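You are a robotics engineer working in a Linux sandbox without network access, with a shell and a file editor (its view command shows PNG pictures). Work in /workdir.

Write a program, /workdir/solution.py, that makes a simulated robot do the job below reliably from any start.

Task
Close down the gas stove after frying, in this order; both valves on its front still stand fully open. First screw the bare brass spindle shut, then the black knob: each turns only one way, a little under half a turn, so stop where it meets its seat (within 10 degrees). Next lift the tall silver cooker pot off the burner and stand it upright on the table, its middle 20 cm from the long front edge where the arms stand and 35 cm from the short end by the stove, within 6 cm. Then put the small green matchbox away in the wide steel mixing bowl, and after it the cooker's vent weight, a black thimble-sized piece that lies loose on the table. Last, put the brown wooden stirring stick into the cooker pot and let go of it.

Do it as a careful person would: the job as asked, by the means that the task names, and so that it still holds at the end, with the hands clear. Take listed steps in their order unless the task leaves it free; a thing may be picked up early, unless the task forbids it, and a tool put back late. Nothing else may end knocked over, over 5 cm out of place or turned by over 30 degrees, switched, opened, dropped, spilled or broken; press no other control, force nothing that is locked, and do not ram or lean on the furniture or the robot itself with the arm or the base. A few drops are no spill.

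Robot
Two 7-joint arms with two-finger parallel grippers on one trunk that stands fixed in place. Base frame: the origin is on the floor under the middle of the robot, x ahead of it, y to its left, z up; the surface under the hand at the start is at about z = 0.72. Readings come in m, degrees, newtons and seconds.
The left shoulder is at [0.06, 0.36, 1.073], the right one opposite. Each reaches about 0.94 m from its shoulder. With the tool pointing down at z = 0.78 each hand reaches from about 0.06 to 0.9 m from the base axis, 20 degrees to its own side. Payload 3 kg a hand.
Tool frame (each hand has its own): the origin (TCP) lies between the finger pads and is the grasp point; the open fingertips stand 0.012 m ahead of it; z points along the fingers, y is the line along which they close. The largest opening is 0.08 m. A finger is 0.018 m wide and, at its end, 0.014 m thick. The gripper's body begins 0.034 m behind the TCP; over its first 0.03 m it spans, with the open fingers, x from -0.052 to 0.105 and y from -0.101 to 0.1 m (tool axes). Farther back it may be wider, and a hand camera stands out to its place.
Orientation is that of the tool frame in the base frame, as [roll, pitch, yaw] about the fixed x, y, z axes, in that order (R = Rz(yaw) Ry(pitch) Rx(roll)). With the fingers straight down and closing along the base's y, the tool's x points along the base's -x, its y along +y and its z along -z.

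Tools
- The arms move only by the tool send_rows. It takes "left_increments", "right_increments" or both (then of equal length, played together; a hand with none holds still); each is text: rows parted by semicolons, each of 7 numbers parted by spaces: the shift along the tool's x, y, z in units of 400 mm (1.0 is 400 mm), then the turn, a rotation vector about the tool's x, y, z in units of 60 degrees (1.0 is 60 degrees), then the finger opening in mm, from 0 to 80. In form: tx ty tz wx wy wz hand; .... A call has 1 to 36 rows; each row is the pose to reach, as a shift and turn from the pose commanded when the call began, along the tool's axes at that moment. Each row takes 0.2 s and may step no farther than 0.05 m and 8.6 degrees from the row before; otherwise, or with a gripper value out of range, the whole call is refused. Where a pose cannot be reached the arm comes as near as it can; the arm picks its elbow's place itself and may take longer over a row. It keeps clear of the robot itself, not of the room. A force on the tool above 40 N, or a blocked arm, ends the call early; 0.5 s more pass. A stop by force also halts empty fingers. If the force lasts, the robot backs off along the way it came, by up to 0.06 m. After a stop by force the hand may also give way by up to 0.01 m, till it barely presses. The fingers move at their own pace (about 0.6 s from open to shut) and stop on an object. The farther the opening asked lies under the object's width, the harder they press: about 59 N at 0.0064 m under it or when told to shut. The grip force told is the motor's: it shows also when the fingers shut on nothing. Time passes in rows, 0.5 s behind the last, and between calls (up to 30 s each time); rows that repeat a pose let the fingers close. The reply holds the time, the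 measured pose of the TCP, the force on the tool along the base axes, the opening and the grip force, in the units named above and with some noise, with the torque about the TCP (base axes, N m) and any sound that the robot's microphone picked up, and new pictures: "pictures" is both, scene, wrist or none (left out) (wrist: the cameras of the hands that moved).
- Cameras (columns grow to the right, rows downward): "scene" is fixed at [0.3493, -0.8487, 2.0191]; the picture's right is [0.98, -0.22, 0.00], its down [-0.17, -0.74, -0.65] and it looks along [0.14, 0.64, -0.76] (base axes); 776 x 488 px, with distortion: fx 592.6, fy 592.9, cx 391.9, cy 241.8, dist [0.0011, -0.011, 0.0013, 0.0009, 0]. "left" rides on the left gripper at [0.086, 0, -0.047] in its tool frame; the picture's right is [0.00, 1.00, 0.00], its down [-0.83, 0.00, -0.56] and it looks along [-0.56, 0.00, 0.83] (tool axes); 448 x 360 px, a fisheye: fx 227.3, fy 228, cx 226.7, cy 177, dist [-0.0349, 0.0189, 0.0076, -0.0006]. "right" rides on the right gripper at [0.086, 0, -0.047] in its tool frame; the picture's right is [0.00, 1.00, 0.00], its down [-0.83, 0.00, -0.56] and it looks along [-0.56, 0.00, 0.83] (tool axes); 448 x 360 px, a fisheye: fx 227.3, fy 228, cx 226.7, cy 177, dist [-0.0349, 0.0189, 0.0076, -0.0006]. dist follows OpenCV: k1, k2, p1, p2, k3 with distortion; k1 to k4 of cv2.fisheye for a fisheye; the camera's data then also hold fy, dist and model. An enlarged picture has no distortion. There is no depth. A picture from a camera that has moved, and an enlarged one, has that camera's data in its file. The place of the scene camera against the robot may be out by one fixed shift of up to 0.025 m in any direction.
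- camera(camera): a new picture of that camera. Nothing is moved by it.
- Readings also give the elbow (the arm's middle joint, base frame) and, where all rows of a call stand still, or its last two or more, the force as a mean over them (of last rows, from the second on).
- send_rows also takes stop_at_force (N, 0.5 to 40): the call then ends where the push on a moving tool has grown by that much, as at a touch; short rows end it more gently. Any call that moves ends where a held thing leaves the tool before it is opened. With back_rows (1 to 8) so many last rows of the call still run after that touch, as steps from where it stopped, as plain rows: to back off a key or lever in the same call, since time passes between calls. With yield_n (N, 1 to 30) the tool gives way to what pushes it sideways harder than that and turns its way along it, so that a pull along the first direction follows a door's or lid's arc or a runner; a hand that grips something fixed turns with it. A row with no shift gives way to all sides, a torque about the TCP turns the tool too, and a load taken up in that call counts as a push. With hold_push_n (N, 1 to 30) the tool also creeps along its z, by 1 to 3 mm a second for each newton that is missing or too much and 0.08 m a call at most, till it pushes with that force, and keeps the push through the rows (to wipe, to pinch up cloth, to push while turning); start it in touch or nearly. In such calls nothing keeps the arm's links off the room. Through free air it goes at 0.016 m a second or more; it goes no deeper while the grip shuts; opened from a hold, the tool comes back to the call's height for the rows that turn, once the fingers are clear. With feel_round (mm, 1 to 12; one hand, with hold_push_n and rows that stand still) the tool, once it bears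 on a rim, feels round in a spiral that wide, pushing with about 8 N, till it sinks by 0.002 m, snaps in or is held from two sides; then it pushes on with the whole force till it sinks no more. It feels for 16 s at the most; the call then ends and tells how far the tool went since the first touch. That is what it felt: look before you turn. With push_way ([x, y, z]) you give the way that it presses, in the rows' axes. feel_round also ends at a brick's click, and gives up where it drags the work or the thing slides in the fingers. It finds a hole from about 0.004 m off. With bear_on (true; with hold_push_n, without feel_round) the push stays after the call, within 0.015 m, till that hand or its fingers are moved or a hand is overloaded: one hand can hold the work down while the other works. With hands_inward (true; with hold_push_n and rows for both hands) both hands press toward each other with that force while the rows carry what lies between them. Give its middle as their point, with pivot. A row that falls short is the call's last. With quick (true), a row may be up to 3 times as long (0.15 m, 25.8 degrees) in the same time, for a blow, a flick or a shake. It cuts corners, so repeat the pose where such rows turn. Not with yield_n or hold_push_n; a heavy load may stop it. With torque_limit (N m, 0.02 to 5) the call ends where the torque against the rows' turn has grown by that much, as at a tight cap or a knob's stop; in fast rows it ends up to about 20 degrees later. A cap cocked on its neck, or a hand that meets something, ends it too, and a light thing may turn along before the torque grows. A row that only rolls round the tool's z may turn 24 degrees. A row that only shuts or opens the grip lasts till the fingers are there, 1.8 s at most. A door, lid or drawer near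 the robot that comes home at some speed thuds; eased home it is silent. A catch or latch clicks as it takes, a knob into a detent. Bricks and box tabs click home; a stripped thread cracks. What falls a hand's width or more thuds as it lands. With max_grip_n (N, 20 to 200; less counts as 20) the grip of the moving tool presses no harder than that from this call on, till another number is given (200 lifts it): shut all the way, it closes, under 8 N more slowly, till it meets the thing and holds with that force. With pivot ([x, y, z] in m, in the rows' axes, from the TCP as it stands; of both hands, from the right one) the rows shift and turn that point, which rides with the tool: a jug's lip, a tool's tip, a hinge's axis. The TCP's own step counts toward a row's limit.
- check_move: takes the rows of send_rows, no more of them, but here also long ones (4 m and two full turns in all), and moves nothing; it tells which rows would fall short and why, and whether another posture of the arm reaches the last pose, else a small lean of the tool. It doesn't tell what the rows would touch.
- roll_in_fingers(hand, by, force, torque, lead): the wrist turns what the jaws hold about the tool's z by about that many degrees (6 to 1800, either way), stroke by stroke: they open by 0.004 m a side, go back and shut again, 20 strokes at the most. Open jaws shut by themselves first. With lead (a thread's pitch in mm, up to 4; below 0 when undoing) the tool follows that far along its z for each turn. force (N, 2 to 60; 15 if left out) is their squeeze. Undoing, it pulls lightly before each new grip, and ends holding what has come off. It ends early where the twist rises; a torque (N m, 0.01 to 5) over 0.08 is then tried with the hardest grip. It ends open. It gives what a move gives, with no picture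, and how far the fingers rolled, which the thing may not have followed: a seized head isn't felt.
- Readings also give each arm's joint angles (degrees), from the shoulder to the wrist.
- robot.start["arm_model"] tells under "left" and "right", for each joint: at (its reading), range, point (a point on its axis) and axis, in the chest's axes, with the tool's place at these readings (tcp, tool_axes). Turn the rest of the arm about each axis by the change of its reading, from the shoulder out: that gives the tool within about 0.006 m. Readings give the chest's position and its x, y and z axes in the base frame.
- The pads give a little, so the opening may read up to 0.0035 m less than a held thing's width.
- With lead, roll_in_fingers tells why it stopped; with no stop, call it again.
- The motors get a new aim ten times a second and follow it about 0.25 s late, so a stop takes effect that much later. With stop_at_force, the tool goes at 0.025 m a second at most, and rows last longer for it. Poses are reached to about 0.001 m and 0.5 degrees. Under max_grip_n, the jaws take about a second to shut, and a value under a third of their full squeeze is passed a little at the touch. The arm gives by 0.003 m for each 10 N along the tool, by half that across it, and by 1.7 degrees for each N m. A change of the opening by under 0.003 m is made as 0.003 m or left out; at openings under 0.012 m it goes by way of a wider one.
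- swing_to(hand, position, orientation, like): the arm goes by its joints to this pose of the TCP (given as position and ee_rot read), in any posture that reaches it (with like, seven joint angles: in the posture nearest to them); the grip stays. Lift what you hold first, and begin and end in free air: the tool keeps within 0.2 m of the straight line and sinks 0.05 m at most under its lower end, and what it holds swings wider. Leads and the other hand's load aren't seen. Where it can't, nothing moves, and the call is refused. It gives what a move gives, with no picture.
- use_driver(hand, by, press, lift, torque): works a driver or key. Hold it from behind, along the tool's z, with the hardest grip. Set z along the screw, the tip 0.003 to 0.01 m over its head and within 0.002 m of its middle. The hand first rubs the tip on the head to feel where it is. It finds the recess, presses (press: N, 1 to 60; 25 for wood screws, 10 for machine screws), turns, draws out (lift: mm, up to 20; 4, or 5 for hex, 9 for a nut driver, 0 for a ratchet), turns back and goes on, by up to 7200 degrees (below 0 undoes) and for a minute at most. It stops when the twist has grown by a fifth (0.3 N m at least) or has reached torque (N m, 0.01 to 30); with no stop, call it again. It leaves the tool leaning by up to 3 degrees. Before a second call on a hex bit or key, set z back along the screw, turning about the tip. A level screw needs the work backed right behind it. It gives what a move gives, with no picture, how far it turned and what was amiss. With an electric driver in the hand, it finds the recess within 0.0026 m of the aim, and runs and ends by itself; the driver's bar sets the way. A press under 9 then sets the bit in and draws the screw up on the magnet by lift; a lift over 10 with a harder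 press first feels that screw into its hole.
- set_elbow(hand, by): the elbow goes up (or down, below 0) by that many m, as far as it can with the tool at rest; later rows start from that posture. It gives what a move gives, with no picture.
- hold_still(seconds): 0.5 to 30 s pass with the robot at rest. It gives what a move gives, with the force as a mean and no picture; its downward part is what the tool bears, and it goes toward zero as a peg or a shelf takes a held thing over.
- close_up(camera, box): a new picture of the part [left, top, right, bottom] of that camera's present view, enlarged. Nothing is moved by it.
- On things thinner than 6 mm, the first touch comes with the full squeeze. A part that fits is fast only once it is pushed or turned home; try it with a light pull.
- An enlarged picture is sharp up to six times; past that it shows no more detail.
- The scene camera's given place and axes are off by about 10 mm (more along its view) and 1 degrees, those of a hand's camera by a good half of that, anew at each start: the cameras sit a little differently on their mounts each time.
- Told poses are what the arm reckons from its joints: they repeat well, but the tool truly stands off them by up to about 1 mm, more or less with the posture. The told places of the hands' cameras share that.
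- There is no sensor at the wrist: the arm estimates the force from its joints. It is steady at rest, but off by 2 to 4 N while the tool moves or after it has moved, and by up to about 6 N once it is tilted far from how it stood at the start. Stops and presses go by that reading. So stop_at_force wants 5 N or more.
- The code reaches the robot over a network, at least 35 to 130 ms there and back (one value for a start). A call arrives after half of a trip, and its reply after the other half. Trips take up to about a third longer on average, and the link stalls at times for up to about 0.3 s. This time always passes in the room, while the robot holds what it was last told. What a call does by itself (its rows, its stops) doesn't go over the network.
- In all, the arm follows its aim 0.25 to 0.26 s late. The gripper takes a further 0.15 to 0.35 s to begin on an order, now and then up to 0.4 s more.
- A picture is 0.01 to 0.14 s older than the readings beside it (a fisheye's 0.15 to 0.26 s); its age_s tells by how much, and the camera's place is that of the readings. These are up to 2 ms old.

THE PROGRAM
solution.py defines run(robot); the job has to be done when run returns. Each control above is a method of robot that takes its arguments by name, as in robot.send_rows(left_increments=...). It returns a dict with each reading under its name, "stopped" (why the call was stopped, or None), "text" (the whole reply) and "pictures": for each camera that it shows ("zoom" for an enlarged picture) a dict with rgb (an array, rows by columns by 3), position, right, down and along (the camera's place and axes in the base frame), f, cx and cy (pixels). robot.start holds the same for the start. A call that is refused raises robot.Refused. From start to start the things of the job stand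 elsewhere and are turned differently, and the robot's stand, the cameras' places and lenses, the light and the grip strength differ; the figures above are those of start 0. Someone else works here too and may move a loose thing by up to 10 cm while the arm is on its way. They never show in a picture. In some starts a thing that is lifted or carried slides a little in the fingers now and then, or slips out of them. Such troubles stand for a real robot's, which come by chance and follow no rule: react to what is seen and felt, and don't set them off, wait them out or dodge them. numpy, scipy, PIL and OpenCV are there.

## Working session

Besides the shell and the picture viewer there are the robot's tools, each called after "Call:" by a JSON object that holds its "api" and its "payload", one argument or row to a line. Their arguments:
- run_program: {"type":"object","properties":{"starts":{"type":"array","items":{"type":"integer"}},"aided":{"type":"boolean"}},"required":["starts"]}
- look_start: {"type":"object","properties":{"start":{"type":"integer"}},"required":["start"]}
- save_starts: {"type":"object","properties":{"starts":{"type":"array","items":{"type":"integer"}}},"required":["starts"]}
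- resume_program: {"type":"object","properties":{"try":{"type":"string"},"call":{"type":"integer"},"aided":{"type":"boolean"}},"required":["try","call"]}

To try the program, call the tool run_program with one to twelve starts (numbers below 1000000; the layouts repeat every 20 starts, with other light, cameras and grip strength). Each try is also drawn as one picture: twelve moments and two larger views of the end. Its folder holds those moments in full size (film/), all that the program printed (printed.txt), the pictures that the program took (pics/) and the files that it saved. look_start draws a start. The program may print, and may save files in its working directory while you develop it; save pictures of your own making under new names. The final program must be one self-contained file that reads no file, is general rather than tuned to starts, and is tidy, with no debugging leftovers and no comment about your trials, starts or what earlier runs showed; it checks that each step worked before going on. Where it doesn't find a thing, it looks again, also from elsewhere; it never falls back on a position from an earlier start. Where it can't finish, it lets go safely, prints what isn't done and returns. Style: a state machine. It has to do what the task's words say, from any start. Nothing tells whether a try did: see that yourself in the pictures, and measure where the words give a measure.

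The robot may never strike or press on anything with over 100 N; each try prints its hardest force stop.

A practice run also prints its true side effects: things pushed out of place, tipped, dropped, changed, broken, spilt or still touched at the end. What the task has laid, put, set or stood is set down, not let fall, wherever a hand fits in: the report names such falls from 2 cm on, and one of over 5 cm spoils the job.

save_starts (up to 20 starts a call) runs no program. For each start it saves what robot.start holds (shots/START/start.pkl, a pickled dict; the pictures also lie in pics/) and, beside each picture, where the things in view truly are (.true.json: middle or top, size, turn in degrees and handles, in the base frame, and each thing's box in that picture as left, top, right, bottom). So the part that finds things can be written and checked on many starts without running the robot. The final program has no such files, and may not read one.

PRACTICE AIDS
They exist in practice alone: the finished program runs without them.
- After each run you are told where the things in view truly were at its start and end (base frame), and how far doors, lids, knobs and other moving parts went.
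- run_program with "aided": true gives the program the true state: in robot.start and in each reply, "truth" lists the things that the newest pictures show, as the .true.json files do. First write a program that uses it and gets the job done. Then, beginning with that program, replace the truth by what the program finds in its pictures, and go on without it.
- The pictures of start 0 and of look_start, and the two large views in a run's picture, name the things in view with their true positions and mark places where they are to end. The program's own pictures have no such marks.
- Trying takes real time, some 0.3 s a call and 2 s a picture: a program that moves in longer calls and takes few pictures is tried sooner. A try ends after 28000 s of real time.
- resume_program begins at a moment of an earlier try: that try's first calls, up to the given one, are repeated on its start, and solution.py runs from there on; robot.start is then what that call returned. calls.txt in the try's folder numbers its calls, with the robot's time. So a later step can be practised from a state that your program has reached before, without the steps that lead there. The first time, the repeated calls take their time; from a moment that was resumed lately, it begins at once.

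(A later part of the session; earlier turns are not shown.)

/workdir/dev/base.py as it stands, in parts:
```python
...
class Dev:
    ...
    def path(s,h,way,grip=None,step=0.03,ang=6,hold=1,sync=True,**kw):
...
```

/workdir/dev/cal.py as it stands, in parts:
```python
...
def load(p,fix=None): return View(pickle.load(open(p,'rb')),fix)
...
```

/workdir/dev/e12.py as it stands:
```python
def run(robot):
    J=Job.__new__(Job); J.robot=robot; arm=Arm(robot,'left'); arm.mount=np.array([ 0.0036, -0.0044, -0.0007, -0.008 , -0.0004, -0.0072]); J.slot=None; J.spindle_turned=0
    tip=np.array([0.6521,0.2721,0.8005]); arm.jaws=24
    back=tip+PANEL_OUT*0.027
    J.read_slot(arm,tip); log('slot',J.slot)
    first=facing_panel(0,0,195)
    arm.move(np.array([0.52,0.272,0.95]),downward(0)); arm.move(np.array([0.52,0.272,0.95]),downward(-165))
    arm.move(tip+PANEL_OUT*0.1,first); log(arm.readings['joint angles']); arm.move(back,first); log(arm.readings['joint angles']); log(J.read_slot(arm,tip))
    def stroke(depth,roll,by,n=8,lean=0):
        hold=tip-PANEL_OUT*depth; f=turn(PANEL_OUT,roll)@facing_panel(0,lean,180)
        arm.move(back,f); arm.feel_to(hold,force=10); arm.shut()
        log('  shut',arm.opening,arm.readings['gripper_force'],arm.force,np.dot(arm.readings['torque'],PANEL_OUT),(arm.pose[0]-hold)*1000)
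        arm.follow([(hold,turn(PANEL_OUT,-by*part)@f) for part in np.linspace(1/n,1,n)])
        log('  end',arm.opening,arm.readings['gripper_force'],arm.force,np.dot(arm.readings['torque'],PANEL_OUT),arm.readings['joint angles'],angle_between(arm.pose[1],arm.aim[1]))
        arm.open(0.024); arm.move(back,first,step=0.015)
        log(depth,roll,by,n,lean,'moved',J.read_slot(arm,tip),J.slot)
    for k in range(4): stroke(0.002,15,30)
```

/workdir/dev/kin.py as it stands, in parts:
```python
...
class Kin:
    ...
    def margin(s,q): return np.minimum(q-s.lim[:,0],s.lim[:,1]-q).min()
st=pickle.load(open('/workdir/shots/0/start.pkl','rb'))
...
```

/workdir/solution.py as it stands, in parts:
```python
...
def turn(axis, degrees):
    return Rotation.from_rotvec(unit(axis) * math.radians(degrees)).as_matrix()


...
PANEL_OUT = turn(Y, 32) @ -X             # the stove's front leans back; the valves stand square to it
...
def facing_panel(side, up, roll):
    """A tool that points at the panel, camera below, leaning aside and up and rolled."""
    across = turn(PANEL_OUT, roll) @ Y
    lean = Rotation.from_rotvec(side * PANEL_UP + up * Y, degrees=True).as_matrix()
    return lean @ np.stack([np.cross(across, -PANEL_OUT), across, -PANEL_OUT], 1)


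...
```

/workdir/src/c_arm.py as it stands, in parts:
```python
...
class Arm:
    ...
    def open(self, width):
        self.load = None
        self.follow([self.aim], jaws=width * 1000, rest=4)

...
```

```bash
cd /workdir; ls runs/024*/pics runs/024*/film; python3 - <<'E'
import glob,cv2,numpy as np
fs=sorted(glob.glob('/workdir/runs/024*/pics/*.png'))[-2:]+sorted(glob.glob('/workdir/runs/024*/film/*.png'))[-1:]
ims=[cv2.imread(f) for f in fs]; ims=[cv2.resize(i,None,fx=448/i.shape[0],fy=448/i.shape[0]) for i in ims]
cv2.imwrite('/workdir/v/m.png',np.hstack(ims))
E
cat dev/kin.py | head -40 | cut -c1-200; python3 -c "
import pickle;st=pickle.load(open('/workdir/shots/0/start.pkl','rb'));m=st['arm_model']['left'];print([j['range'] for j in (m['joints'] if isinstance(m,dict) and 'joints' in m else m)])"
```

```text
runs/024_start18/film:
00_93s.png
01_93s.png
02_104s.png
03_104s.png
04_104s.png
05_104s.png
06_110s.png
07_110s.png
08_110s.png
09_110s.png
10_111s.png
11_111s.png

runs/024_start18/pics:
093_left.json
093_left.png
094_zoom.json
094_zoom.png
101_left.json
101_left.png
102_zoom.json
102_zoom.png
import pickle,numpy as np
from scipy.spatial.transform import Rotation as Rot
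from scipy.optimize import least_squares
np.set_printoptions(precision=3, suppress=True, linewidth=160)
def rot(axis,deg): a=np.asarray(axis,float); return Rot.from_rotvec(a/np.linalg.norm(a)*np.radians(deg)).as_matrix()
class Kin:
    def __init__(s,m,chest):
        s.at=np.array(m['at']); s.lim=np.array(m['range']); s.pt=np.array(m['point'])+chest; s.ax=np.array(m['axis']); s.ax/=np.linalg.norm(s.ax,axis=1,keepdims=True)
        s.tcp=np.array(m['tcp'])+chest; s.R=Rot.from_matrix(np.array(m['tool_axes']).T).as_matrix()
    def fk(s,q):
        R=np.eye(3); t=np.zeros(3); P=[];A=[]
        Rs=Rot.from_rotvec(s.ax*np.radians(q-s.at)[:,None]).as_matrix()
        for i in range(7):
            P.append(R@s.pt[i]+t); A.append(R@s.ax[i])
            t=t+R@(s.pt[i]-Rs[i]@s.pt[i]); R=R@Rs[i]
        return R@s.tcp+t,R@s.R,np.array(P),np.array(A)
    def ik(s,p,R,q,it=60):
        q=np.array(q,float)
        for _ in range(it):
            t,Rt,P,A=s.fk(q); e=np.r_[p-t,0.3*Rot.from_matrix(R@Rt.T).as_rotvec()]
            if np.abs(e).max()<1e-5: return q
            J=np.r_[np.cross(A,t-P).T,0.3*A.T]; d=np.degrees(J.T@np.linalg.solve(J@J.T+1e-5*np.eye(6),e))
            q=np.clip(q+d*min(1,20/np.abs(d).max()),s.lim[:,0],s.lim[:,1])
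        return None
    def margin(s,q): return np.minimum(q-s.lim[:,0],s.lim[:,1]-q).min()
st=pickle.load(open('/workdir/shots/0/start.pkl','rb'))
K={h:Kin(st['arm_model'][h],np.array(st['chest position'])) for h in('left','right')}
a=np.array([-0.848,0,0.530]); a/=np.linalg.norm(a); u=np.array([a[2],0,-a[0]]); Y=np.array([0,1.,0])
def frame(z,y): return np.stack([np.cross(y,z),y,z],1)
def fam(h,p,R,n=150,seed=0):
    rng=np.random.default_rng(seed); k=K[h]; S=[]
    for _ in range(n):
        q=k.ik(p,R,rng.uniform(k.lim[:,0],k.lim[:,1])*[0.7,1,0.7,1,1,1,1])
        if q is not None and abs(q[0])<110: S.append(q)
    S.sort(key=k.margin,reverse=True); out=[]
    for q in S:
        if all(np.abs(q-o).max()>45 for o in out): out.append(q)
    return out
if __name__=='__main__':
    print(K['left'].fk(np.array([-7.9, 32.9, 16.3, 124.6, -163.8, 36.4, 4.5]))[0])Traceback (most recent call last):
  File "<string>", line 2, in <module>
    import pickle;st=pickle.load(open('/workdir/shots/0/start.pkl','rb'));m=st['arm_model']['left'];print([j['range'] for j in (m['joints'] if isinstance(m,dict) and 'joints' in m else m)])
                                                                                                           ~^^^^^^^^^
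TypeError: string indices must be integers, not 'str'
```

View /workdir/v/m.png

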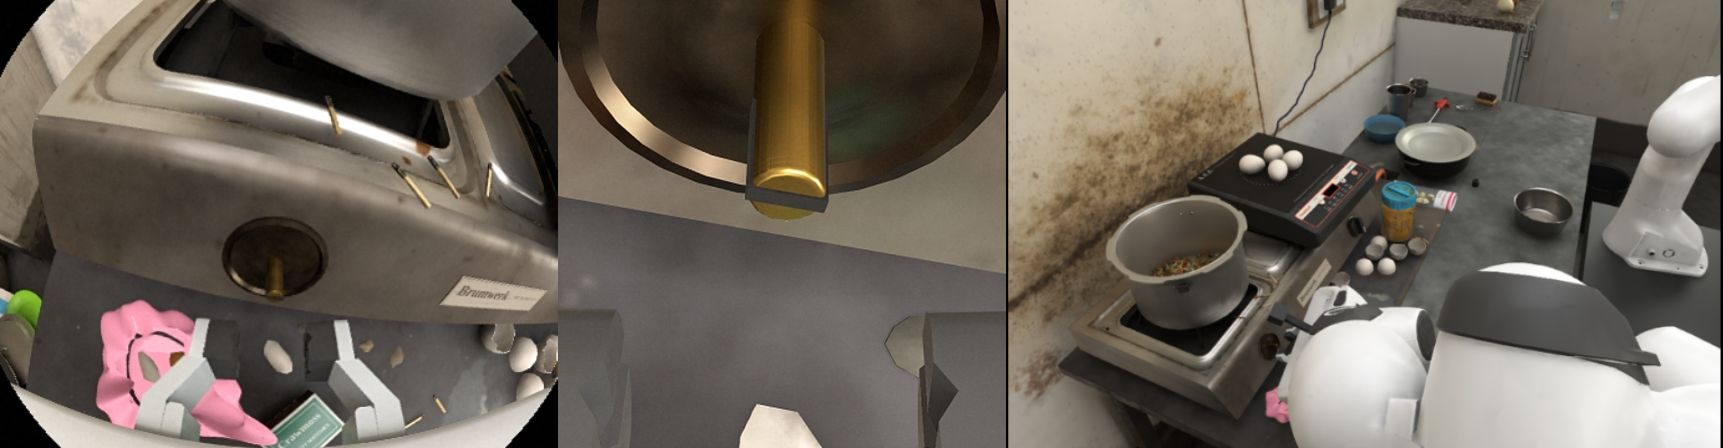

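```bash
cd /workdir; sed -i 's/; log(J.read_slot(arm,tip))$//; s/,J.read_slot(arm,tip),J.slot)/)/; s/for k in range(4): stroke(0.002,15,30)/for k in range(2): stroke(0.002,15,30)/' dev/e12.py; cat src/*.py dev/e12.py > solution.py; cat > /tmp/a.py <<'E'
exec(open('/workdir/dev/rv.py').read())
import sys; sys.path.insert(0,'/workdir/dev'); import kin
print(kin.K['left'].lim.T)
for off in ([0,0,0],[.1,.1,0],[0,-.05,0]):
  for lean,roll in ((0,180),(8,180),(-8,180),(10,0),(40,0)):
    p=np.array([.654,.272,.80])+off; R=turn(PANEL_OUT,0)@facing_panel(0,lean,roll)
    print(off,lean,roll,'z',R[:,2])
    for q in kin.fam('left',p,R,80)[:3]: print('     ',q.round(),round(kin.K['left'].margin(q)),'elbow',kin.K['left'].fk(q)[2][3].round(2),'wrist',kin.K['left'].fk(q)[2][5].round(2))
E
python3 /tmp/a.py
```

```text
[[-164.  -99. -164.    6. -164.  -33. -209.]
 [ 164.   99.  164.  174.  164.  179.  119.]]
[0, 0, 0] 0 180 z [ 0.848  0.    -0.53 ]
      [ -44.   48.   49.  127. -162.   44.  -46.] 2 elbow [0.3  0.5  1.24] wrist [0.51 0.34 0.96]
[0, 0, 0] 8 180 z [ 0.766  0.    -0.643]
      [ -54.   58.   58.  125. -150.   42.  -67.] 14 elbow [0.29 0.55 1.2 ] wrist [0.52 0.35 0.96]
      [ 87.  83. -66. 123. 151.  35. 106.] 13 elbow [0.15 0.05 1.08] wrist [0.48 0.19 0.91]
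      [-102.  -67.  120.  121.  155.   27.   86.] 9 elbow [0.19 0.07 1.16] wrist [0.5  0.18 0.94]
[0, 0, 0] -8 180 z [ 0.914  0.    -0.407]
[0, 0, 0] 10 0 z [ 0.743  0.    -0.669]
      [-95. -80. 115. 123. 147.  34. -74.] 17 elbow [0.16 0.05 1.1 ] wrist [0.48 0.19 0.92]
      [ 88.  86. -67. 124. 147.  37. -67.] 13 elbow [0.15 0.04 1.06] wrist [0.48 0.19 0.91]
      [ -55.   58.   58.  125. -147.   41.  109.] 10 elbow [0.29 0.56 1.2 ] wrist [0.52 0.36 0.96]
[0, 0, 0] 40 0 z [ 0.309  0.    -0.951]
      [-34.  42.  39. 119. -75.  23.  62.] 55 elbow [0.3  0.46 1.27] wrist [0.55 0.35 0.98]
      [ 56.  45. -42. 120.  72.  21. -40.] 54 elbow [0.25 0.17 1.26] wrist [0.53 0.21 0.98]
      [-109.  -60.  120.  119.   89.   38.  -44.] 39 elbow [0.22 0.1  1.2 ] wrist [0.53 0.21 0.98]
[0.1, 0.1, 0] 0 180 z [ 0.848  0.    -0.53 ]
      [ 57.  73. -59. 106. 161.  34.  76.] 3 elbow [0.29 0.13 1.13] wrist [0.59 0.29 0.93]
      [ -72.   99.   72.  108. -161.   40. -108.] 0 elbow [0.23 0.63 1.  ] wrist [0.56 0.46 0.89]
      [ 108.  -99. -108.  108. -161.   40. -107.] 0 elbow [0.23 0.63 1.  ] wrist [0.56 0.46 0.89]
[0.1, 0.1, 0] 8 180 z [ 0.766  0.    -0.643]
      [ 54.  68. -56. 104. 145.  30.  85.] 19 elbow [0.3  0.15 1.15] wrist [0.6  0.28 0.94]
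      [ -53.   65.   52.  103. -145.   25.  -81.] 19 elbow [0.3  0.57 1.16] wrist [0.6  0.46 0.94]
      [ 17.  46. -17.  97. 161.  12.  31.] 3 elbow [0.34 0.3  1.24] wrist [0.64 0.33 0.99]
[0.1, 0.1, 0] -8 180 z [ 0.914  0.    -0.407]
[0.1, 0.1, 0] 10 0 z [ 0.743  0.    -0.669]
      [ 50.  63. -51. 103. 140.  26. -98.] 24 elbow [0.31 0.17 1.17] wrist [0.61 0.28 0.95]
      [ -53.   65.   52.  103. -141.   25.   94.] 23 elbow [0.3  0.57 1.16] wrist [0.6  0.46 0.94]
      [  16.   46.  -15.   95.  157.    9. -146.] 7 elbow [0.34 0.3  1.23] wrist [0.65 0.32 0.99]
[0.1, 0.1, 0] 40 0 z [ 0.309  0.    -0.951]
      [ 25.  47. -26. 102.  47.  21. -33.] 52 elbow [0.33 0.27 1.23] wrist [0.62 0.32 0.97]
      [-28.  47.  27. 102. -48.  22.  30.] 52 elbow [0.33 0.46 1.23] wrist [0.62 0.42 0.97]
      [-58.  79.  70.  99. -95.  55.  44.] 20 elbow [0.29 0.59 1.11] wrist [0.63 0.43 0.98]
[0, -0.05, 0] 0 180 z [ 0.848  0.    -0.53 ]
      [ -24.   40.   37.  124. -156.   43.  -35.] 8 elbow [0.31 0.42 1.27] wrist [0.52 0.27 0.97]
      [  26.   33.  -11.  121. -159.   32.   -4.] 5 elbow [0.28 0.27 1.29] wrist [0.52 0.23 0.98]
      [-83. -99. 112. 121. 159.  31. 119.] 0 elbow [0.1  0.05 0.99] wrist [0.46 0.14 0.87]
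[0, -0.05, 0] 8 180 z [ 0.766  0.    -0.643]
      [ -37.   47.   48.  123. -146.   39.  -55.] 18 elbow [0.31 0.47 1.25] wrist [0.53 0.29 0.97]
      [ 86.  75. -62. 118. 150.  25. 102.] 14 elbow [0.16 0.05 1.12] wrist [0.48 0.14 0.92]
      [  11.   33.    2.  118. -152.   23.  -18.] 12 elbow [0.3  0.31 1.29] wrist [0.55 0.25 1.  ]
[0, -0.05, 0] -8 180 z [ 0.914  0.    -0.407]
      [  31.   34.  -14.  125. -159.   43.   -0.] 5 elbow [0.28 0.25 1.29] wrist [0.5  0.22 0.96]
      [ -19.   39.   33.  127. -162.   52.  -27.] 2 elbow [0.31 0.4  1.27] wrist [0.5  0.26 0.96]
[0, -0.05, 0] 10 0 z [ 0.743  0.    -0.669]
      [-92. -79. 116. 120. 144.  28. -68.] 20 elbow [0.14 0.04 1.1 ] wrist [0.48 0.14 0.91]
      [ 91.  85. -66. 120. 143.  31. -62.] 14 elbow [0.13 0.04 1.07] wrist [0.47 0.14 0.91]
      [ -50.   62.   61.  125. -144.   47.  108.] 11 elbow [0.3  0.54 1.19] wrist [0.52 0.31 0.96]
[0, -0.05, 0] 40 0 z [ 0.309  0.    -0.951]
      [-25.  41.  34. 118. -71.  22.  65.] 54 elbow [0.31 0.43 1.27] wrist [0.56 0.3  0.99]
      [ 62.  47. -44. 118.  70.  22. -33.] 52 elbow [0.24 0.15 1.25] wrist [0.52 0.17 0.97]
      [ 14.  33.  -3. 124. -21.   6.  32.] 39 elbow [0.29 0.31 1.29] wrist [0.52 0.27 0.97]
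```

Call:
{"api": "resume_program", "payload": {
  "try": "022_start18",
  "call": 76
}}

```text
start 18: the program ran to its end; ended at 134 s after 18 calls; force stops 0; side effects: none; picture: runs/025_start18/film.png
truly, at the start (base frame, m): brass gas spindle middle [0.661, 0.272, 0.795], turned to 160.0 degrees (shut 0.0, open 160.0); black gas knob middle [0.661, -0.092, 0.795], turned to 160.0 degrees (shut 0.0, open 160.0); pressure cooker pot middle [0.833, 0.253, 0.913], turned -90.0 degrees; cooking table top [0.535, -0.316, 0.72], turned -90.0 degrees; matchbox middle [0.572, 0.228, 0.727], turned -42.0 degrees; steel mixing bowl middle [0.28, -0.371, 0.751], turned 90.0 degrees; cooker vent weight middle [0.469, -0.473, 0.729], turned 102.0 degrees; wooden stirring stick middle [0.452, 0.157, 0.724], turned -94.0 degrees; power key middle [0.694, -0.147, 0.898], slid to -0.0 (shut 0.0, open 0.002); plus key middle [0.703, -0.107, 0.9], slid to -0.0 (shut 0.0, open 0.002); blue jar lid middle [0.598, -0.189, 0.838], turned -90.0 degrees; minus key middle [0.709, -0.017, 0.9], slid to -0.0 (shut 0.0, open 0.002); egg middle [0.823, -0.102, 0.927], turned 169.0 degrees; egg middle [0.83, -0.048, 0.927], turned 22.0 degrees; turmeric jar middle [0.598, -0.189, 0.781], turned -90.0 degrees
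truly, at the end (base frame, m): brass gas spindle middle [0.661, 0.272, 0.795], turned to 89.6 degrees (shut 0.0, open 160.0); black gas knob middle [0.661, -0.092, 0.795], turned to 160.0 degrees (shut 0.0, open 160.0); pressure cooker pot middle [0.833, 0.253, 0.913], turned -90.0 degrees; cooking table top [0.535, -0.316, 0.72], turned -90.0 degrees; matchbox middle [0.572, 0.228, 0.727], turned -42.0 degrees; steel mixing bowl middle [0.28, -0.371, 0.751], turned 90.0 degrees; cooker vent weight middle [0.469, -0.473, 0.729], turned 102.0 degrees; wooden stirring stick middle [0.452, 0.157, 0.724], turned -94.0 degrees; spent match middle [0.706, 0.221, 0.826], turned 47.0 degrees; bunched plastic bag middle [0.598, 0.32, 0.734]; eggshell piece middle [0.623, 0.248, 0.722], turned -130.0 degrees; onion peel middle [0.609, 0.309, 0.722], turned -70.0 degrees; dry peel flake middle [0.646, 0.23, 0.721], turned -100.0 degrees; spent match middle [0.733, 0.262, 0.826], turned 16.0 degrees; onion peel middle [0.583, 0.312, 0.722], turned 0.0 degrees; eggshell piece middle [0.628, 0.212, 0.722], turned -70.0 degrees
truly, parts that move: brass gas spindle turns from 0 (shut) to 160 (open) degrees: 160 at the start, 89.6 to 160 on the way, 89.6 at the end; black gas knob turns from 0 (shut) to 160 (open) degrees: 160 at the start, 160 to 160 on the way, 160 at the end; power key slides from 0 (shut) to 2 (open) mm: -0 at the start, -0 to -0 on the way, -0 at the end; plus key slides from 0 (shut) to 2 (open) mm: -0 at the start, -0 to -0 on the way, -0 at the end; minus key slides from 0 (shut) to 2 (open) mm: -0 at the start, -0 to -0 on the way, -0 at the end; matchbox tray slides from 0 (shut) to 36 (open) mm: 0 at the start, 0 to 0 on the way, 0 at the end
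```

```bash
cd /workdir; cat runs/025*/log.txt | cut -c1-200
```

```text
slot 91
[114.3, -42.5, -112.5, 146.1, -159.0, 48.7, -35.3]
[124.9, -51.7, -122.3, 132.9, -161.6, 47.4, -38.7]
  shut 0.0069 51.5 [-0.4 -2.8  6.3] -0.3816 [-0.0961 -0.3     0.2598]
  end 0.0069 50.7 [-3.1 -3.4  4.3] -0.105 [136.9, -47.1, -131.9, 126.7, -161.9, 43.5, -59.7] 0.0814
0.002 15 30 8 0 moved
  shut 0.0069 50.9 [-0.7 -2.   5.1] -0.1654 [ 0.2039 -0.2    -0.1402]
  end 0.0069 51.3 [ 0.2 -3.3  4.7] -0.0827 [136.5, -47.4, -131.6, 126.6, -161.9, 43.3, -59.9] 0.4041
0.002 15 30 8 0 moved
```

```bash
cd /workdir && cat build.sh && wc -l src/*.py && cat src/a_geometry.py src/c_arm.py
```

```text
#!/bin/sh
# build.sh [final]: concatenates src/ into solution.py; "final" drops the lines marked "# dev"
cd /workdir
if [ "$1" = final ]; then cat src/*.py | grep -v '# dev$' > solution.py; else cat src/*.py > solution.py; fi
python3 -m py_compile solution.py
  140 src/a_geometry.py
   72 src/b1_calib.py
   64 src/b2_valves.py
  158 src/b3_things.py
  124 src/b4_room.py
  201 src/c_arm.py
  162 src/d_plan.py
  500 src/e_job.py
 1421 total
"""Close down a gas stove: shut both valves, take the pot off and tidy up.

Everything is found in the pictures of the two hand cameras. The job runs as a
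state machine (see Job), and each state checks its result before it hands on.
Lengths are in metres and angles in degrees, in the robot's base frame.
"""
import math
from collections import Counter, namedtuple

import cv2
import numpy as np
from scipy.ndimage import gaussian_filter1d, map_coordinates, maximum_filter
from scipy.optimize import least_squares
from scipy.spatial.transform import Rotation

X, Y, Z = np.eye(3)
DOWN = np.diag([-1.0, 1.0, -1.0])       # fingers down, camera on the robot's side
CAMERA_AT = np.array([0.086, 0.0, -0.047])
CAMERA_AXES = np.array([[0.0, -0.8264, -0.5631], [1.0, 0.0, 0.0], [0.0, -0.5631, 0.8264]])
TIP_AHEAD, PALM_BEHIND, WIDEST = 0.012, 0.034, 0.08

TABLE_Z = 0.72
CLUTTER_TOP, STOVE_TOP = TABLE_Z + 0.14, TABLE_Z + 0.18
POT_FROM_FRONT, POT_FROM_END = 0.20, 0.35
VALVE_TRAVEL = 160.0
RELEASE = 0.009                          # how much wider the fingers open to let go
np.set_printoptions(precision=4, suppress=True, linewidth=200, legacy='1.25')  # dev
def log(*a): print(*[round(float(x), 4) if isinstance(x, float) else x for x in a], file=open('log.txt', 'a'))  # dev


# ---------------------------------------------------------------- geometry

def unit(vector):
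    return np.asarray(vector, float) / np.linalg.norm(vector)


def turn(axis, degrees):
    return Rotation.from_rotvec(unit(axis) * math.radians(degrees)).as_matrix()


def wrap(degrees, period=360.0):
    return (degrees + period / 2) % period - period / 2


def heading(vector):
    return math.degrees(math.atan2(vector[1], vector[0]))


def level(degrees):
    """The horizontal unit vector with this heading."""
    return turn(Z, degrees) @ X


def at_height(point, z):
    return np.array([point[0], point[1], z])


def apart(first, second):
    """Distance seen from above."""
    return math.hypot(first[0] - second[0], first[1] - second[1])


def radius_from(centre, points):
    return np.hypot(points[..., 0] - centre[0], points[..., 1] - centre[1])


def downward(yaw, pitch=0.0):
    """A tool that points down; a positive pitch raises its camera side."""
    return turn(Z, yaw) @ turn(Y, pitch) @ DOWN


def angle_between(first, second):
    return math.degrees(Rotation.from_matrix(first.T @ second).magnitude())


class View:
    """A picture with its camera model, corrected by the mount's error."""

    def __init__(self, picture, mount=np.zeros(6)):
        self.rgb = np.asarray(picture["rgb"])
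        self.gray = cv2.cvtColor(self.rgb, cv2.COLOR_RGB2GRAY).astype(np.float32)
        self.focal = np.array([picture["f"], picture.get("fy", picture["f"])], float)
        self.centre = np.array([picture["cx"], picture["cy"]], float)
        self.lens = np.array(picture["dist"]) if picture.get("model") == "fisheye" else None
        axes = np.stack([picture["right"], picture["down"], picture["along"]], 1)
        self.place(np.array(picture["position"], float), axes, mount)

    def place(self, position, axes, mount):
        axes = Rotation.from_matrix(axes).as_matrix()
        self.position = position + axes @ mount[:3]
        self.axes = axes @ Rotation.from_rotvec(mount[3:]).as_matrix()

    def _lens_gain(self, angle):
        return np.polyval([*self.lens[::-1], 1.0], angle * angle)

    def project(self, points):
        local = (np.asarray(points) - self.position) @ self.axes
        across, depth = local[..., :2], local[..., 2]
        if self.lens is None:
            gain = 1.0 / np.maximum(depth, 1e-6)
        else:
            radius = np.maximum(np.linalg.norm(across, axis=-1), 1e-9)
            angle = np.arctan2(radius, depth)
            gain = angle * self._lens_gain(angle) / radius
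        return across * gain[..., None] * self.focal + self.centre

    def ray(self, pixel):
        across = (np.asarray(pixel, float) - self.centre) / self.focal
        if self.lens is None:
            return self.axes @ unit([*across, 1.0])
        bent = angle = max(np.linalg.norm(across), 1e-9)
        for _ in range(8):
            angle = bent / self._lens_gain(angle)
        return self.axes @ np.array([*(across * math.sin(angle) / bent), math.cos(angle)])

    def shows(self, points):
        """Which points lie inside the picture, and not where the fingers may hide them."""
        pixels = self.project(points)
        local = (np.asarray(points) - self.position) @ self.axes
        size = np.array(self.gray.shape[::-1])
        inside = np.all((pixels > 1) & (pixels < size - 2), axis=-1)
        ahead = local[..., 2] > 0.5 * np.linalg.norm(local, axis=-1)
        return inside & ahead & (local[..., 1] < 0.3 * local[..., 2])

    def sample(self, points):
        """The colours at a grid of points."""
        pixels = np.clip(self.project(points), -1e4, 1e4).astype(np.float32)
        return cv2.remap(self.rgb, pixels[..., 0], pixels[..., 1], cv2.INTER_LINEAR)

    def brightness(self, pixels):
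        return map_coordinates(self.gray, [pixels[..., 1], pixels[..., 0]], order=1, mode="nearest")


def triangulate(origins, directions):
    """The point nearest to several rays, and by how much the worst ray misses it."""
    across = [np.eye(3) - np.outer(way, way) for way in map(unit, directions)]
    point = np.linalg.solve(sum(across), sum(m @ o for m, o in zip(across, origins)))
    return point, max(np.linalg.norm(m @ (point - o)) for m, o in zip(across, origins))


# ---------------------------------------------------------------- the arms

class Setback(Exception):
    """A step did not work out; the state machine tries it afresh."""


Load = namedtuple("Load", "name points width")           # what a hand holds, in the tool frame


class Arm:
    """One arm with its gripper and its camera."""

    def __init__(self, robot, side):
        self.robot, self.side = robot, side
        self.sign = 1 if side == "left" else -1
        self.shoulder = np.array([0.06, 0.36 * self.sign, 1.073])
        self.readings = {}
        self.take(robot.start)
        self.aim = self.pose
        self.jaws = min(80.0, self.opening * 1000)
        self.mount = np.zeros(6)
        self.load = None

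    def take(self, reply):
        prefix = self.side + "_"
        self.readings.update({key[len(prefix):]: value for key, value in reply.items() if key.startswith(prefix)})

    @property
    def pose(self):
        axes = Rotation.from_euler("xyz", self.readings["ee_rot"], degrees=True).as_matrix()
        return np.array(self.readings["position"], float), axes

    @property
    def opening(self):
        return self.readings["opening"]

    @property
    def force(self):
        return np.array(self.readings["force"], float)

    def easy_yaw(self, position):
        """The yaw that leaves the last joint in the middle of its range."""
        return heading(position - self.shoulder) - 45 * self.sign

    def strain(self, position, axes):
        """How hard a pose is for this arm: near 0 where it is easy."""
        flange = position - axes[:, 2] * 0.207 - self.shoulder
        stretch = np.linalg.norm(flange - 0.088 * unit(flange - axes[:, 2] * (flange @ axes[:, 2])))
        twist = abs(self._yaw_and_lean(position, axes)[0] - self.easy_yaw(position))
        return 15 * max(0.0, 0.3 - stretch) + 15 * max(0.0, stretch - 0.63) + (twist / 140) ** 4

    @property
    def holds(self):
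        """The name of what the fingers still hold, or None."""
        if self.load and self.opening < self.load.width / 2:
            self.load = None
        return self.load and self.load.name

    def _yaw_and_lean(self, position, axes):
        way = np.cross(-Z, axes[:, 2])
        size = np.linalg.norm(way)
        lean = way * math.atan2(size, -axes[2, 2]) / max(size, 1e-9)
        upright = Rotation.from_rotvec(-lean).as_matrix() @ axes
        easy = self.easy_yaw(position)
        return easy + wrap(heading(-upright[:, 0]) - easy), lean

    def _line(self, start, end, step):
        """Poses from start to end that turn the way the wrist allows and keep away from the shoulder."""
        (yaw0, lean0), (yaw1, lean1) = self._yaw_and_lean(*start), self._yaw_and_lean(*end)
        if abs(wrap(yaw1 - yaw0)) < 20:
            yaw1 = yaw0 + wrap(yaw1 - yaw0)
        parts = np.linspace(0, 1, 201)
        points = np.linspace(start[0], end[0], len(parts))
        radii = radius_from(self.shoulder, points)
        least = np.interp(parts, [0, 1], np.minimum(radii[[0, -1]], 0.38))
        points[:, :2] += (points - self.shoulder)[:, :2] * np.maximum(least / radii - 1, 0)[:, None]
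        swing = math.hypot(yaw1 - yaw0, math.degrees(np.linalg.norm(lean1 - lean0)))
        effort = np.cumsum([0, *np.maximum(np.linalg.norm(np.diff(points, axis=0), axis=1) / step, swing / 5.5 / 200 + 1e-9)])
        stops = np.interp(np.linspace(0, effort[-1], math.ceil(effort[-1]) + 1)[1:], effort, parts)
        return [(np.array([np.interp(part, parts, column) for column in points.T]),
                 Rotation.from_rotvec(lean0 + (lean1 - lean0) * part).as_matrix() @ downward(yaw0 + (yaw1 - yaw0) * part))
                for part in stops]

    def _rows(self, poses):
        origin, frame = self.aim
        rows = [[*(frame.T @ (position - origin) / 0.4),
                 *(Rotation.from_matrix(frame.T @ axes).as_rotvec(degrees=True) / 60), self.jaws]
                for position, axes in poses]
        return {self.side + "_increments": ";".join(" ".join(f"{value:.6f}" for value in row) for row in rows)}

    def reaches(self, way):
        """Whether the arm could go through these poses from where it is."""
        poses = []
        for start, end in zip([self.aim, *way], way):
            poses += self._line(start, end, 0.03)[::-5][::-1]
        try:
            text = self.robot.check_move(**self._rows(poses))["text"]
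            if 'fall short' in text: log('    cm', self.side, way[-1][0], len(poses), text[:230].replace(chr(10), ' '))  # dev
            return "fall short" not in text
        except self.robot.Refused:
            return False

    def follow(self, way, step=0.035, jaws=None, rest=0, **options):
        """Go through the poses of way; returns why the arm was stopped, or None."""
        if jaws is not None:
            self.jaws = float(np.clip(jaws, 0, 80))
        poses, last = [], self.aim
        for pose in way:
            poses += self._line(last, pose, step)
            last = pose
        poses += [last] * rest
        for first in range(0, len(poses), 36):
            part = poses[first:first + 36]
            reply = self.robot.send_rows(**self._rows(part), **options)
            self.take(reply)
            if reply['stopped']: log('stop', self.side, reply['stopped'], self.pose[0], self.force, self.opening)  # dev
            self.aim = self.pose if reply["stopped"] else part[-1]
            if reply["stopped"]:
                return reply["stopped"]
        return None

    def is_at(self, position, axes, within):
        here, frame = self.pose
        return np.linalg.norm(here - position) < within and angle_between(frame, axes) < within * 600

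    def move(self, position, axes=None, within=0.003, **options):
        """Go straight to a pose through free air, and make sure that the tool is there."""
        goal = (np.array(position, float), self.aim[1] if axes is None else axes)
        for _ in range(3):
            stopped = self.follow([goal], **options)
            if stopped:
                raise Setback(f"the {self.side} arm was stopped ({stopped})")
            if self.is_at(*goal, within):
                return
            log('short', self.side, goal[0], np.round((self.pose[0]-goal[0])*1000,1), round(angle_between(self.pose[1],goal[1]),1), self.readings['joint angles'])  # dev
            self.aim = self.pose
        raise Setback(f"the {self.side} arm does not reach {np.round(goal[0], 2)}")

    def way_to(self, position, axes, via=()):
        """Poses that lead to a pose at a height that clears all in front of the stove."""
        here, frame = self.aim
        points = np.vstack([hand_points(WIDEST), *([self.load.points] if self.load else [])])
        height = STOVE_TOP + 0.012 - min((points @ frame[2]).min(), (points @ axes[2]).min())
        way = [(at_height(here, height), frame)] if here[2] < height else []
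        way += [(at_height(point, height), frame) for point in via]
        if position[2] < height:
            way.append((at_height(position, height), axes))
        return way + [(position, axes)]

    def travel(self, position, axes, via=(), **options):
        way = self.way_to(position, axes, via)
        stopped = self.follow(way[:-1], **options)
        if stopped:
            raise Setback(f"the {self.side} arm was stopped ({stopped})")
        self.move(position, axes, **options)

    def feel_to(self, position, force=7, **options):
        """Go slowly to a position, stopping at a touch; returns by how much the tool stayed short."""
        self.follow([(position, self.aim[1])], step=0.005, stop_at_force=force, **options)
        return np.linalg.norm(self.pose[0] - position)

    def touch_down(self):
        """Lower the fingertips from just above the table until they rest on it lightly."""
        position, axes = self.aim
        before = self.force[2]
        for depth in np.arange(1, 7) * 0.001:
            self.follow([(position - Z * depth, axes)], rest=1)
            if self.force[2] > before + 3 and self.pose[0][2] > self.aim[0][2] + 0.0005:
                break
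        log('touch', depth, before, self.force[2], self.pose[0][2])  # dev
        self.follow([(at_height(position, self.pose[0][2] + 0.0002), axes)])

    def open(self, width):
        self.load = None
        self.follow([self.aim], jaws=width * 1000, rest=4)

    def shut(self, force=200):
        self.follow([self.aim], jaws=0, rest=7, max_grip_n=force)

    def look_from(self, place, axes):
        """A picture with the camera at this place, or as near to it as the arm gets."""
        stopped = self.follow(self.way_to(place - axes @ CAMERA_AT, axes), rest=1)
        if stopped:
            raise Setback(f"the {self.side} arm was stopped ({stopped})")
        if not self.is_at(*self.aim, 0.003):
            self.aim = self.pose
        return self.look()

    def look(self):
        return View(self.robot.camera(camera=self.side)["pictures"][self.side], self.mount)

    def enlarge(self, view, points, least=75):
        """An enlarged picture of the part of view that holds these points, least pixels wide or more."""
        pixels = view.project(np.reshape(points, (-1, 3)))
        size = np.array(view.gray.shape[::-1])
        side = int(np.clip(np.ptp(pixels, axis=0).max(), least, size.min()))
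        corner = np.clip((pixels.min(0) + pixels.max(0) - side) / 2, 0, size - side).astype(int)
        box = [int(value) for value in (*corner, *(corner + side))]
        return View(self.robot.close_up(camera=self.side, box=box)["pictures"]["zoom"], self.mount)
```

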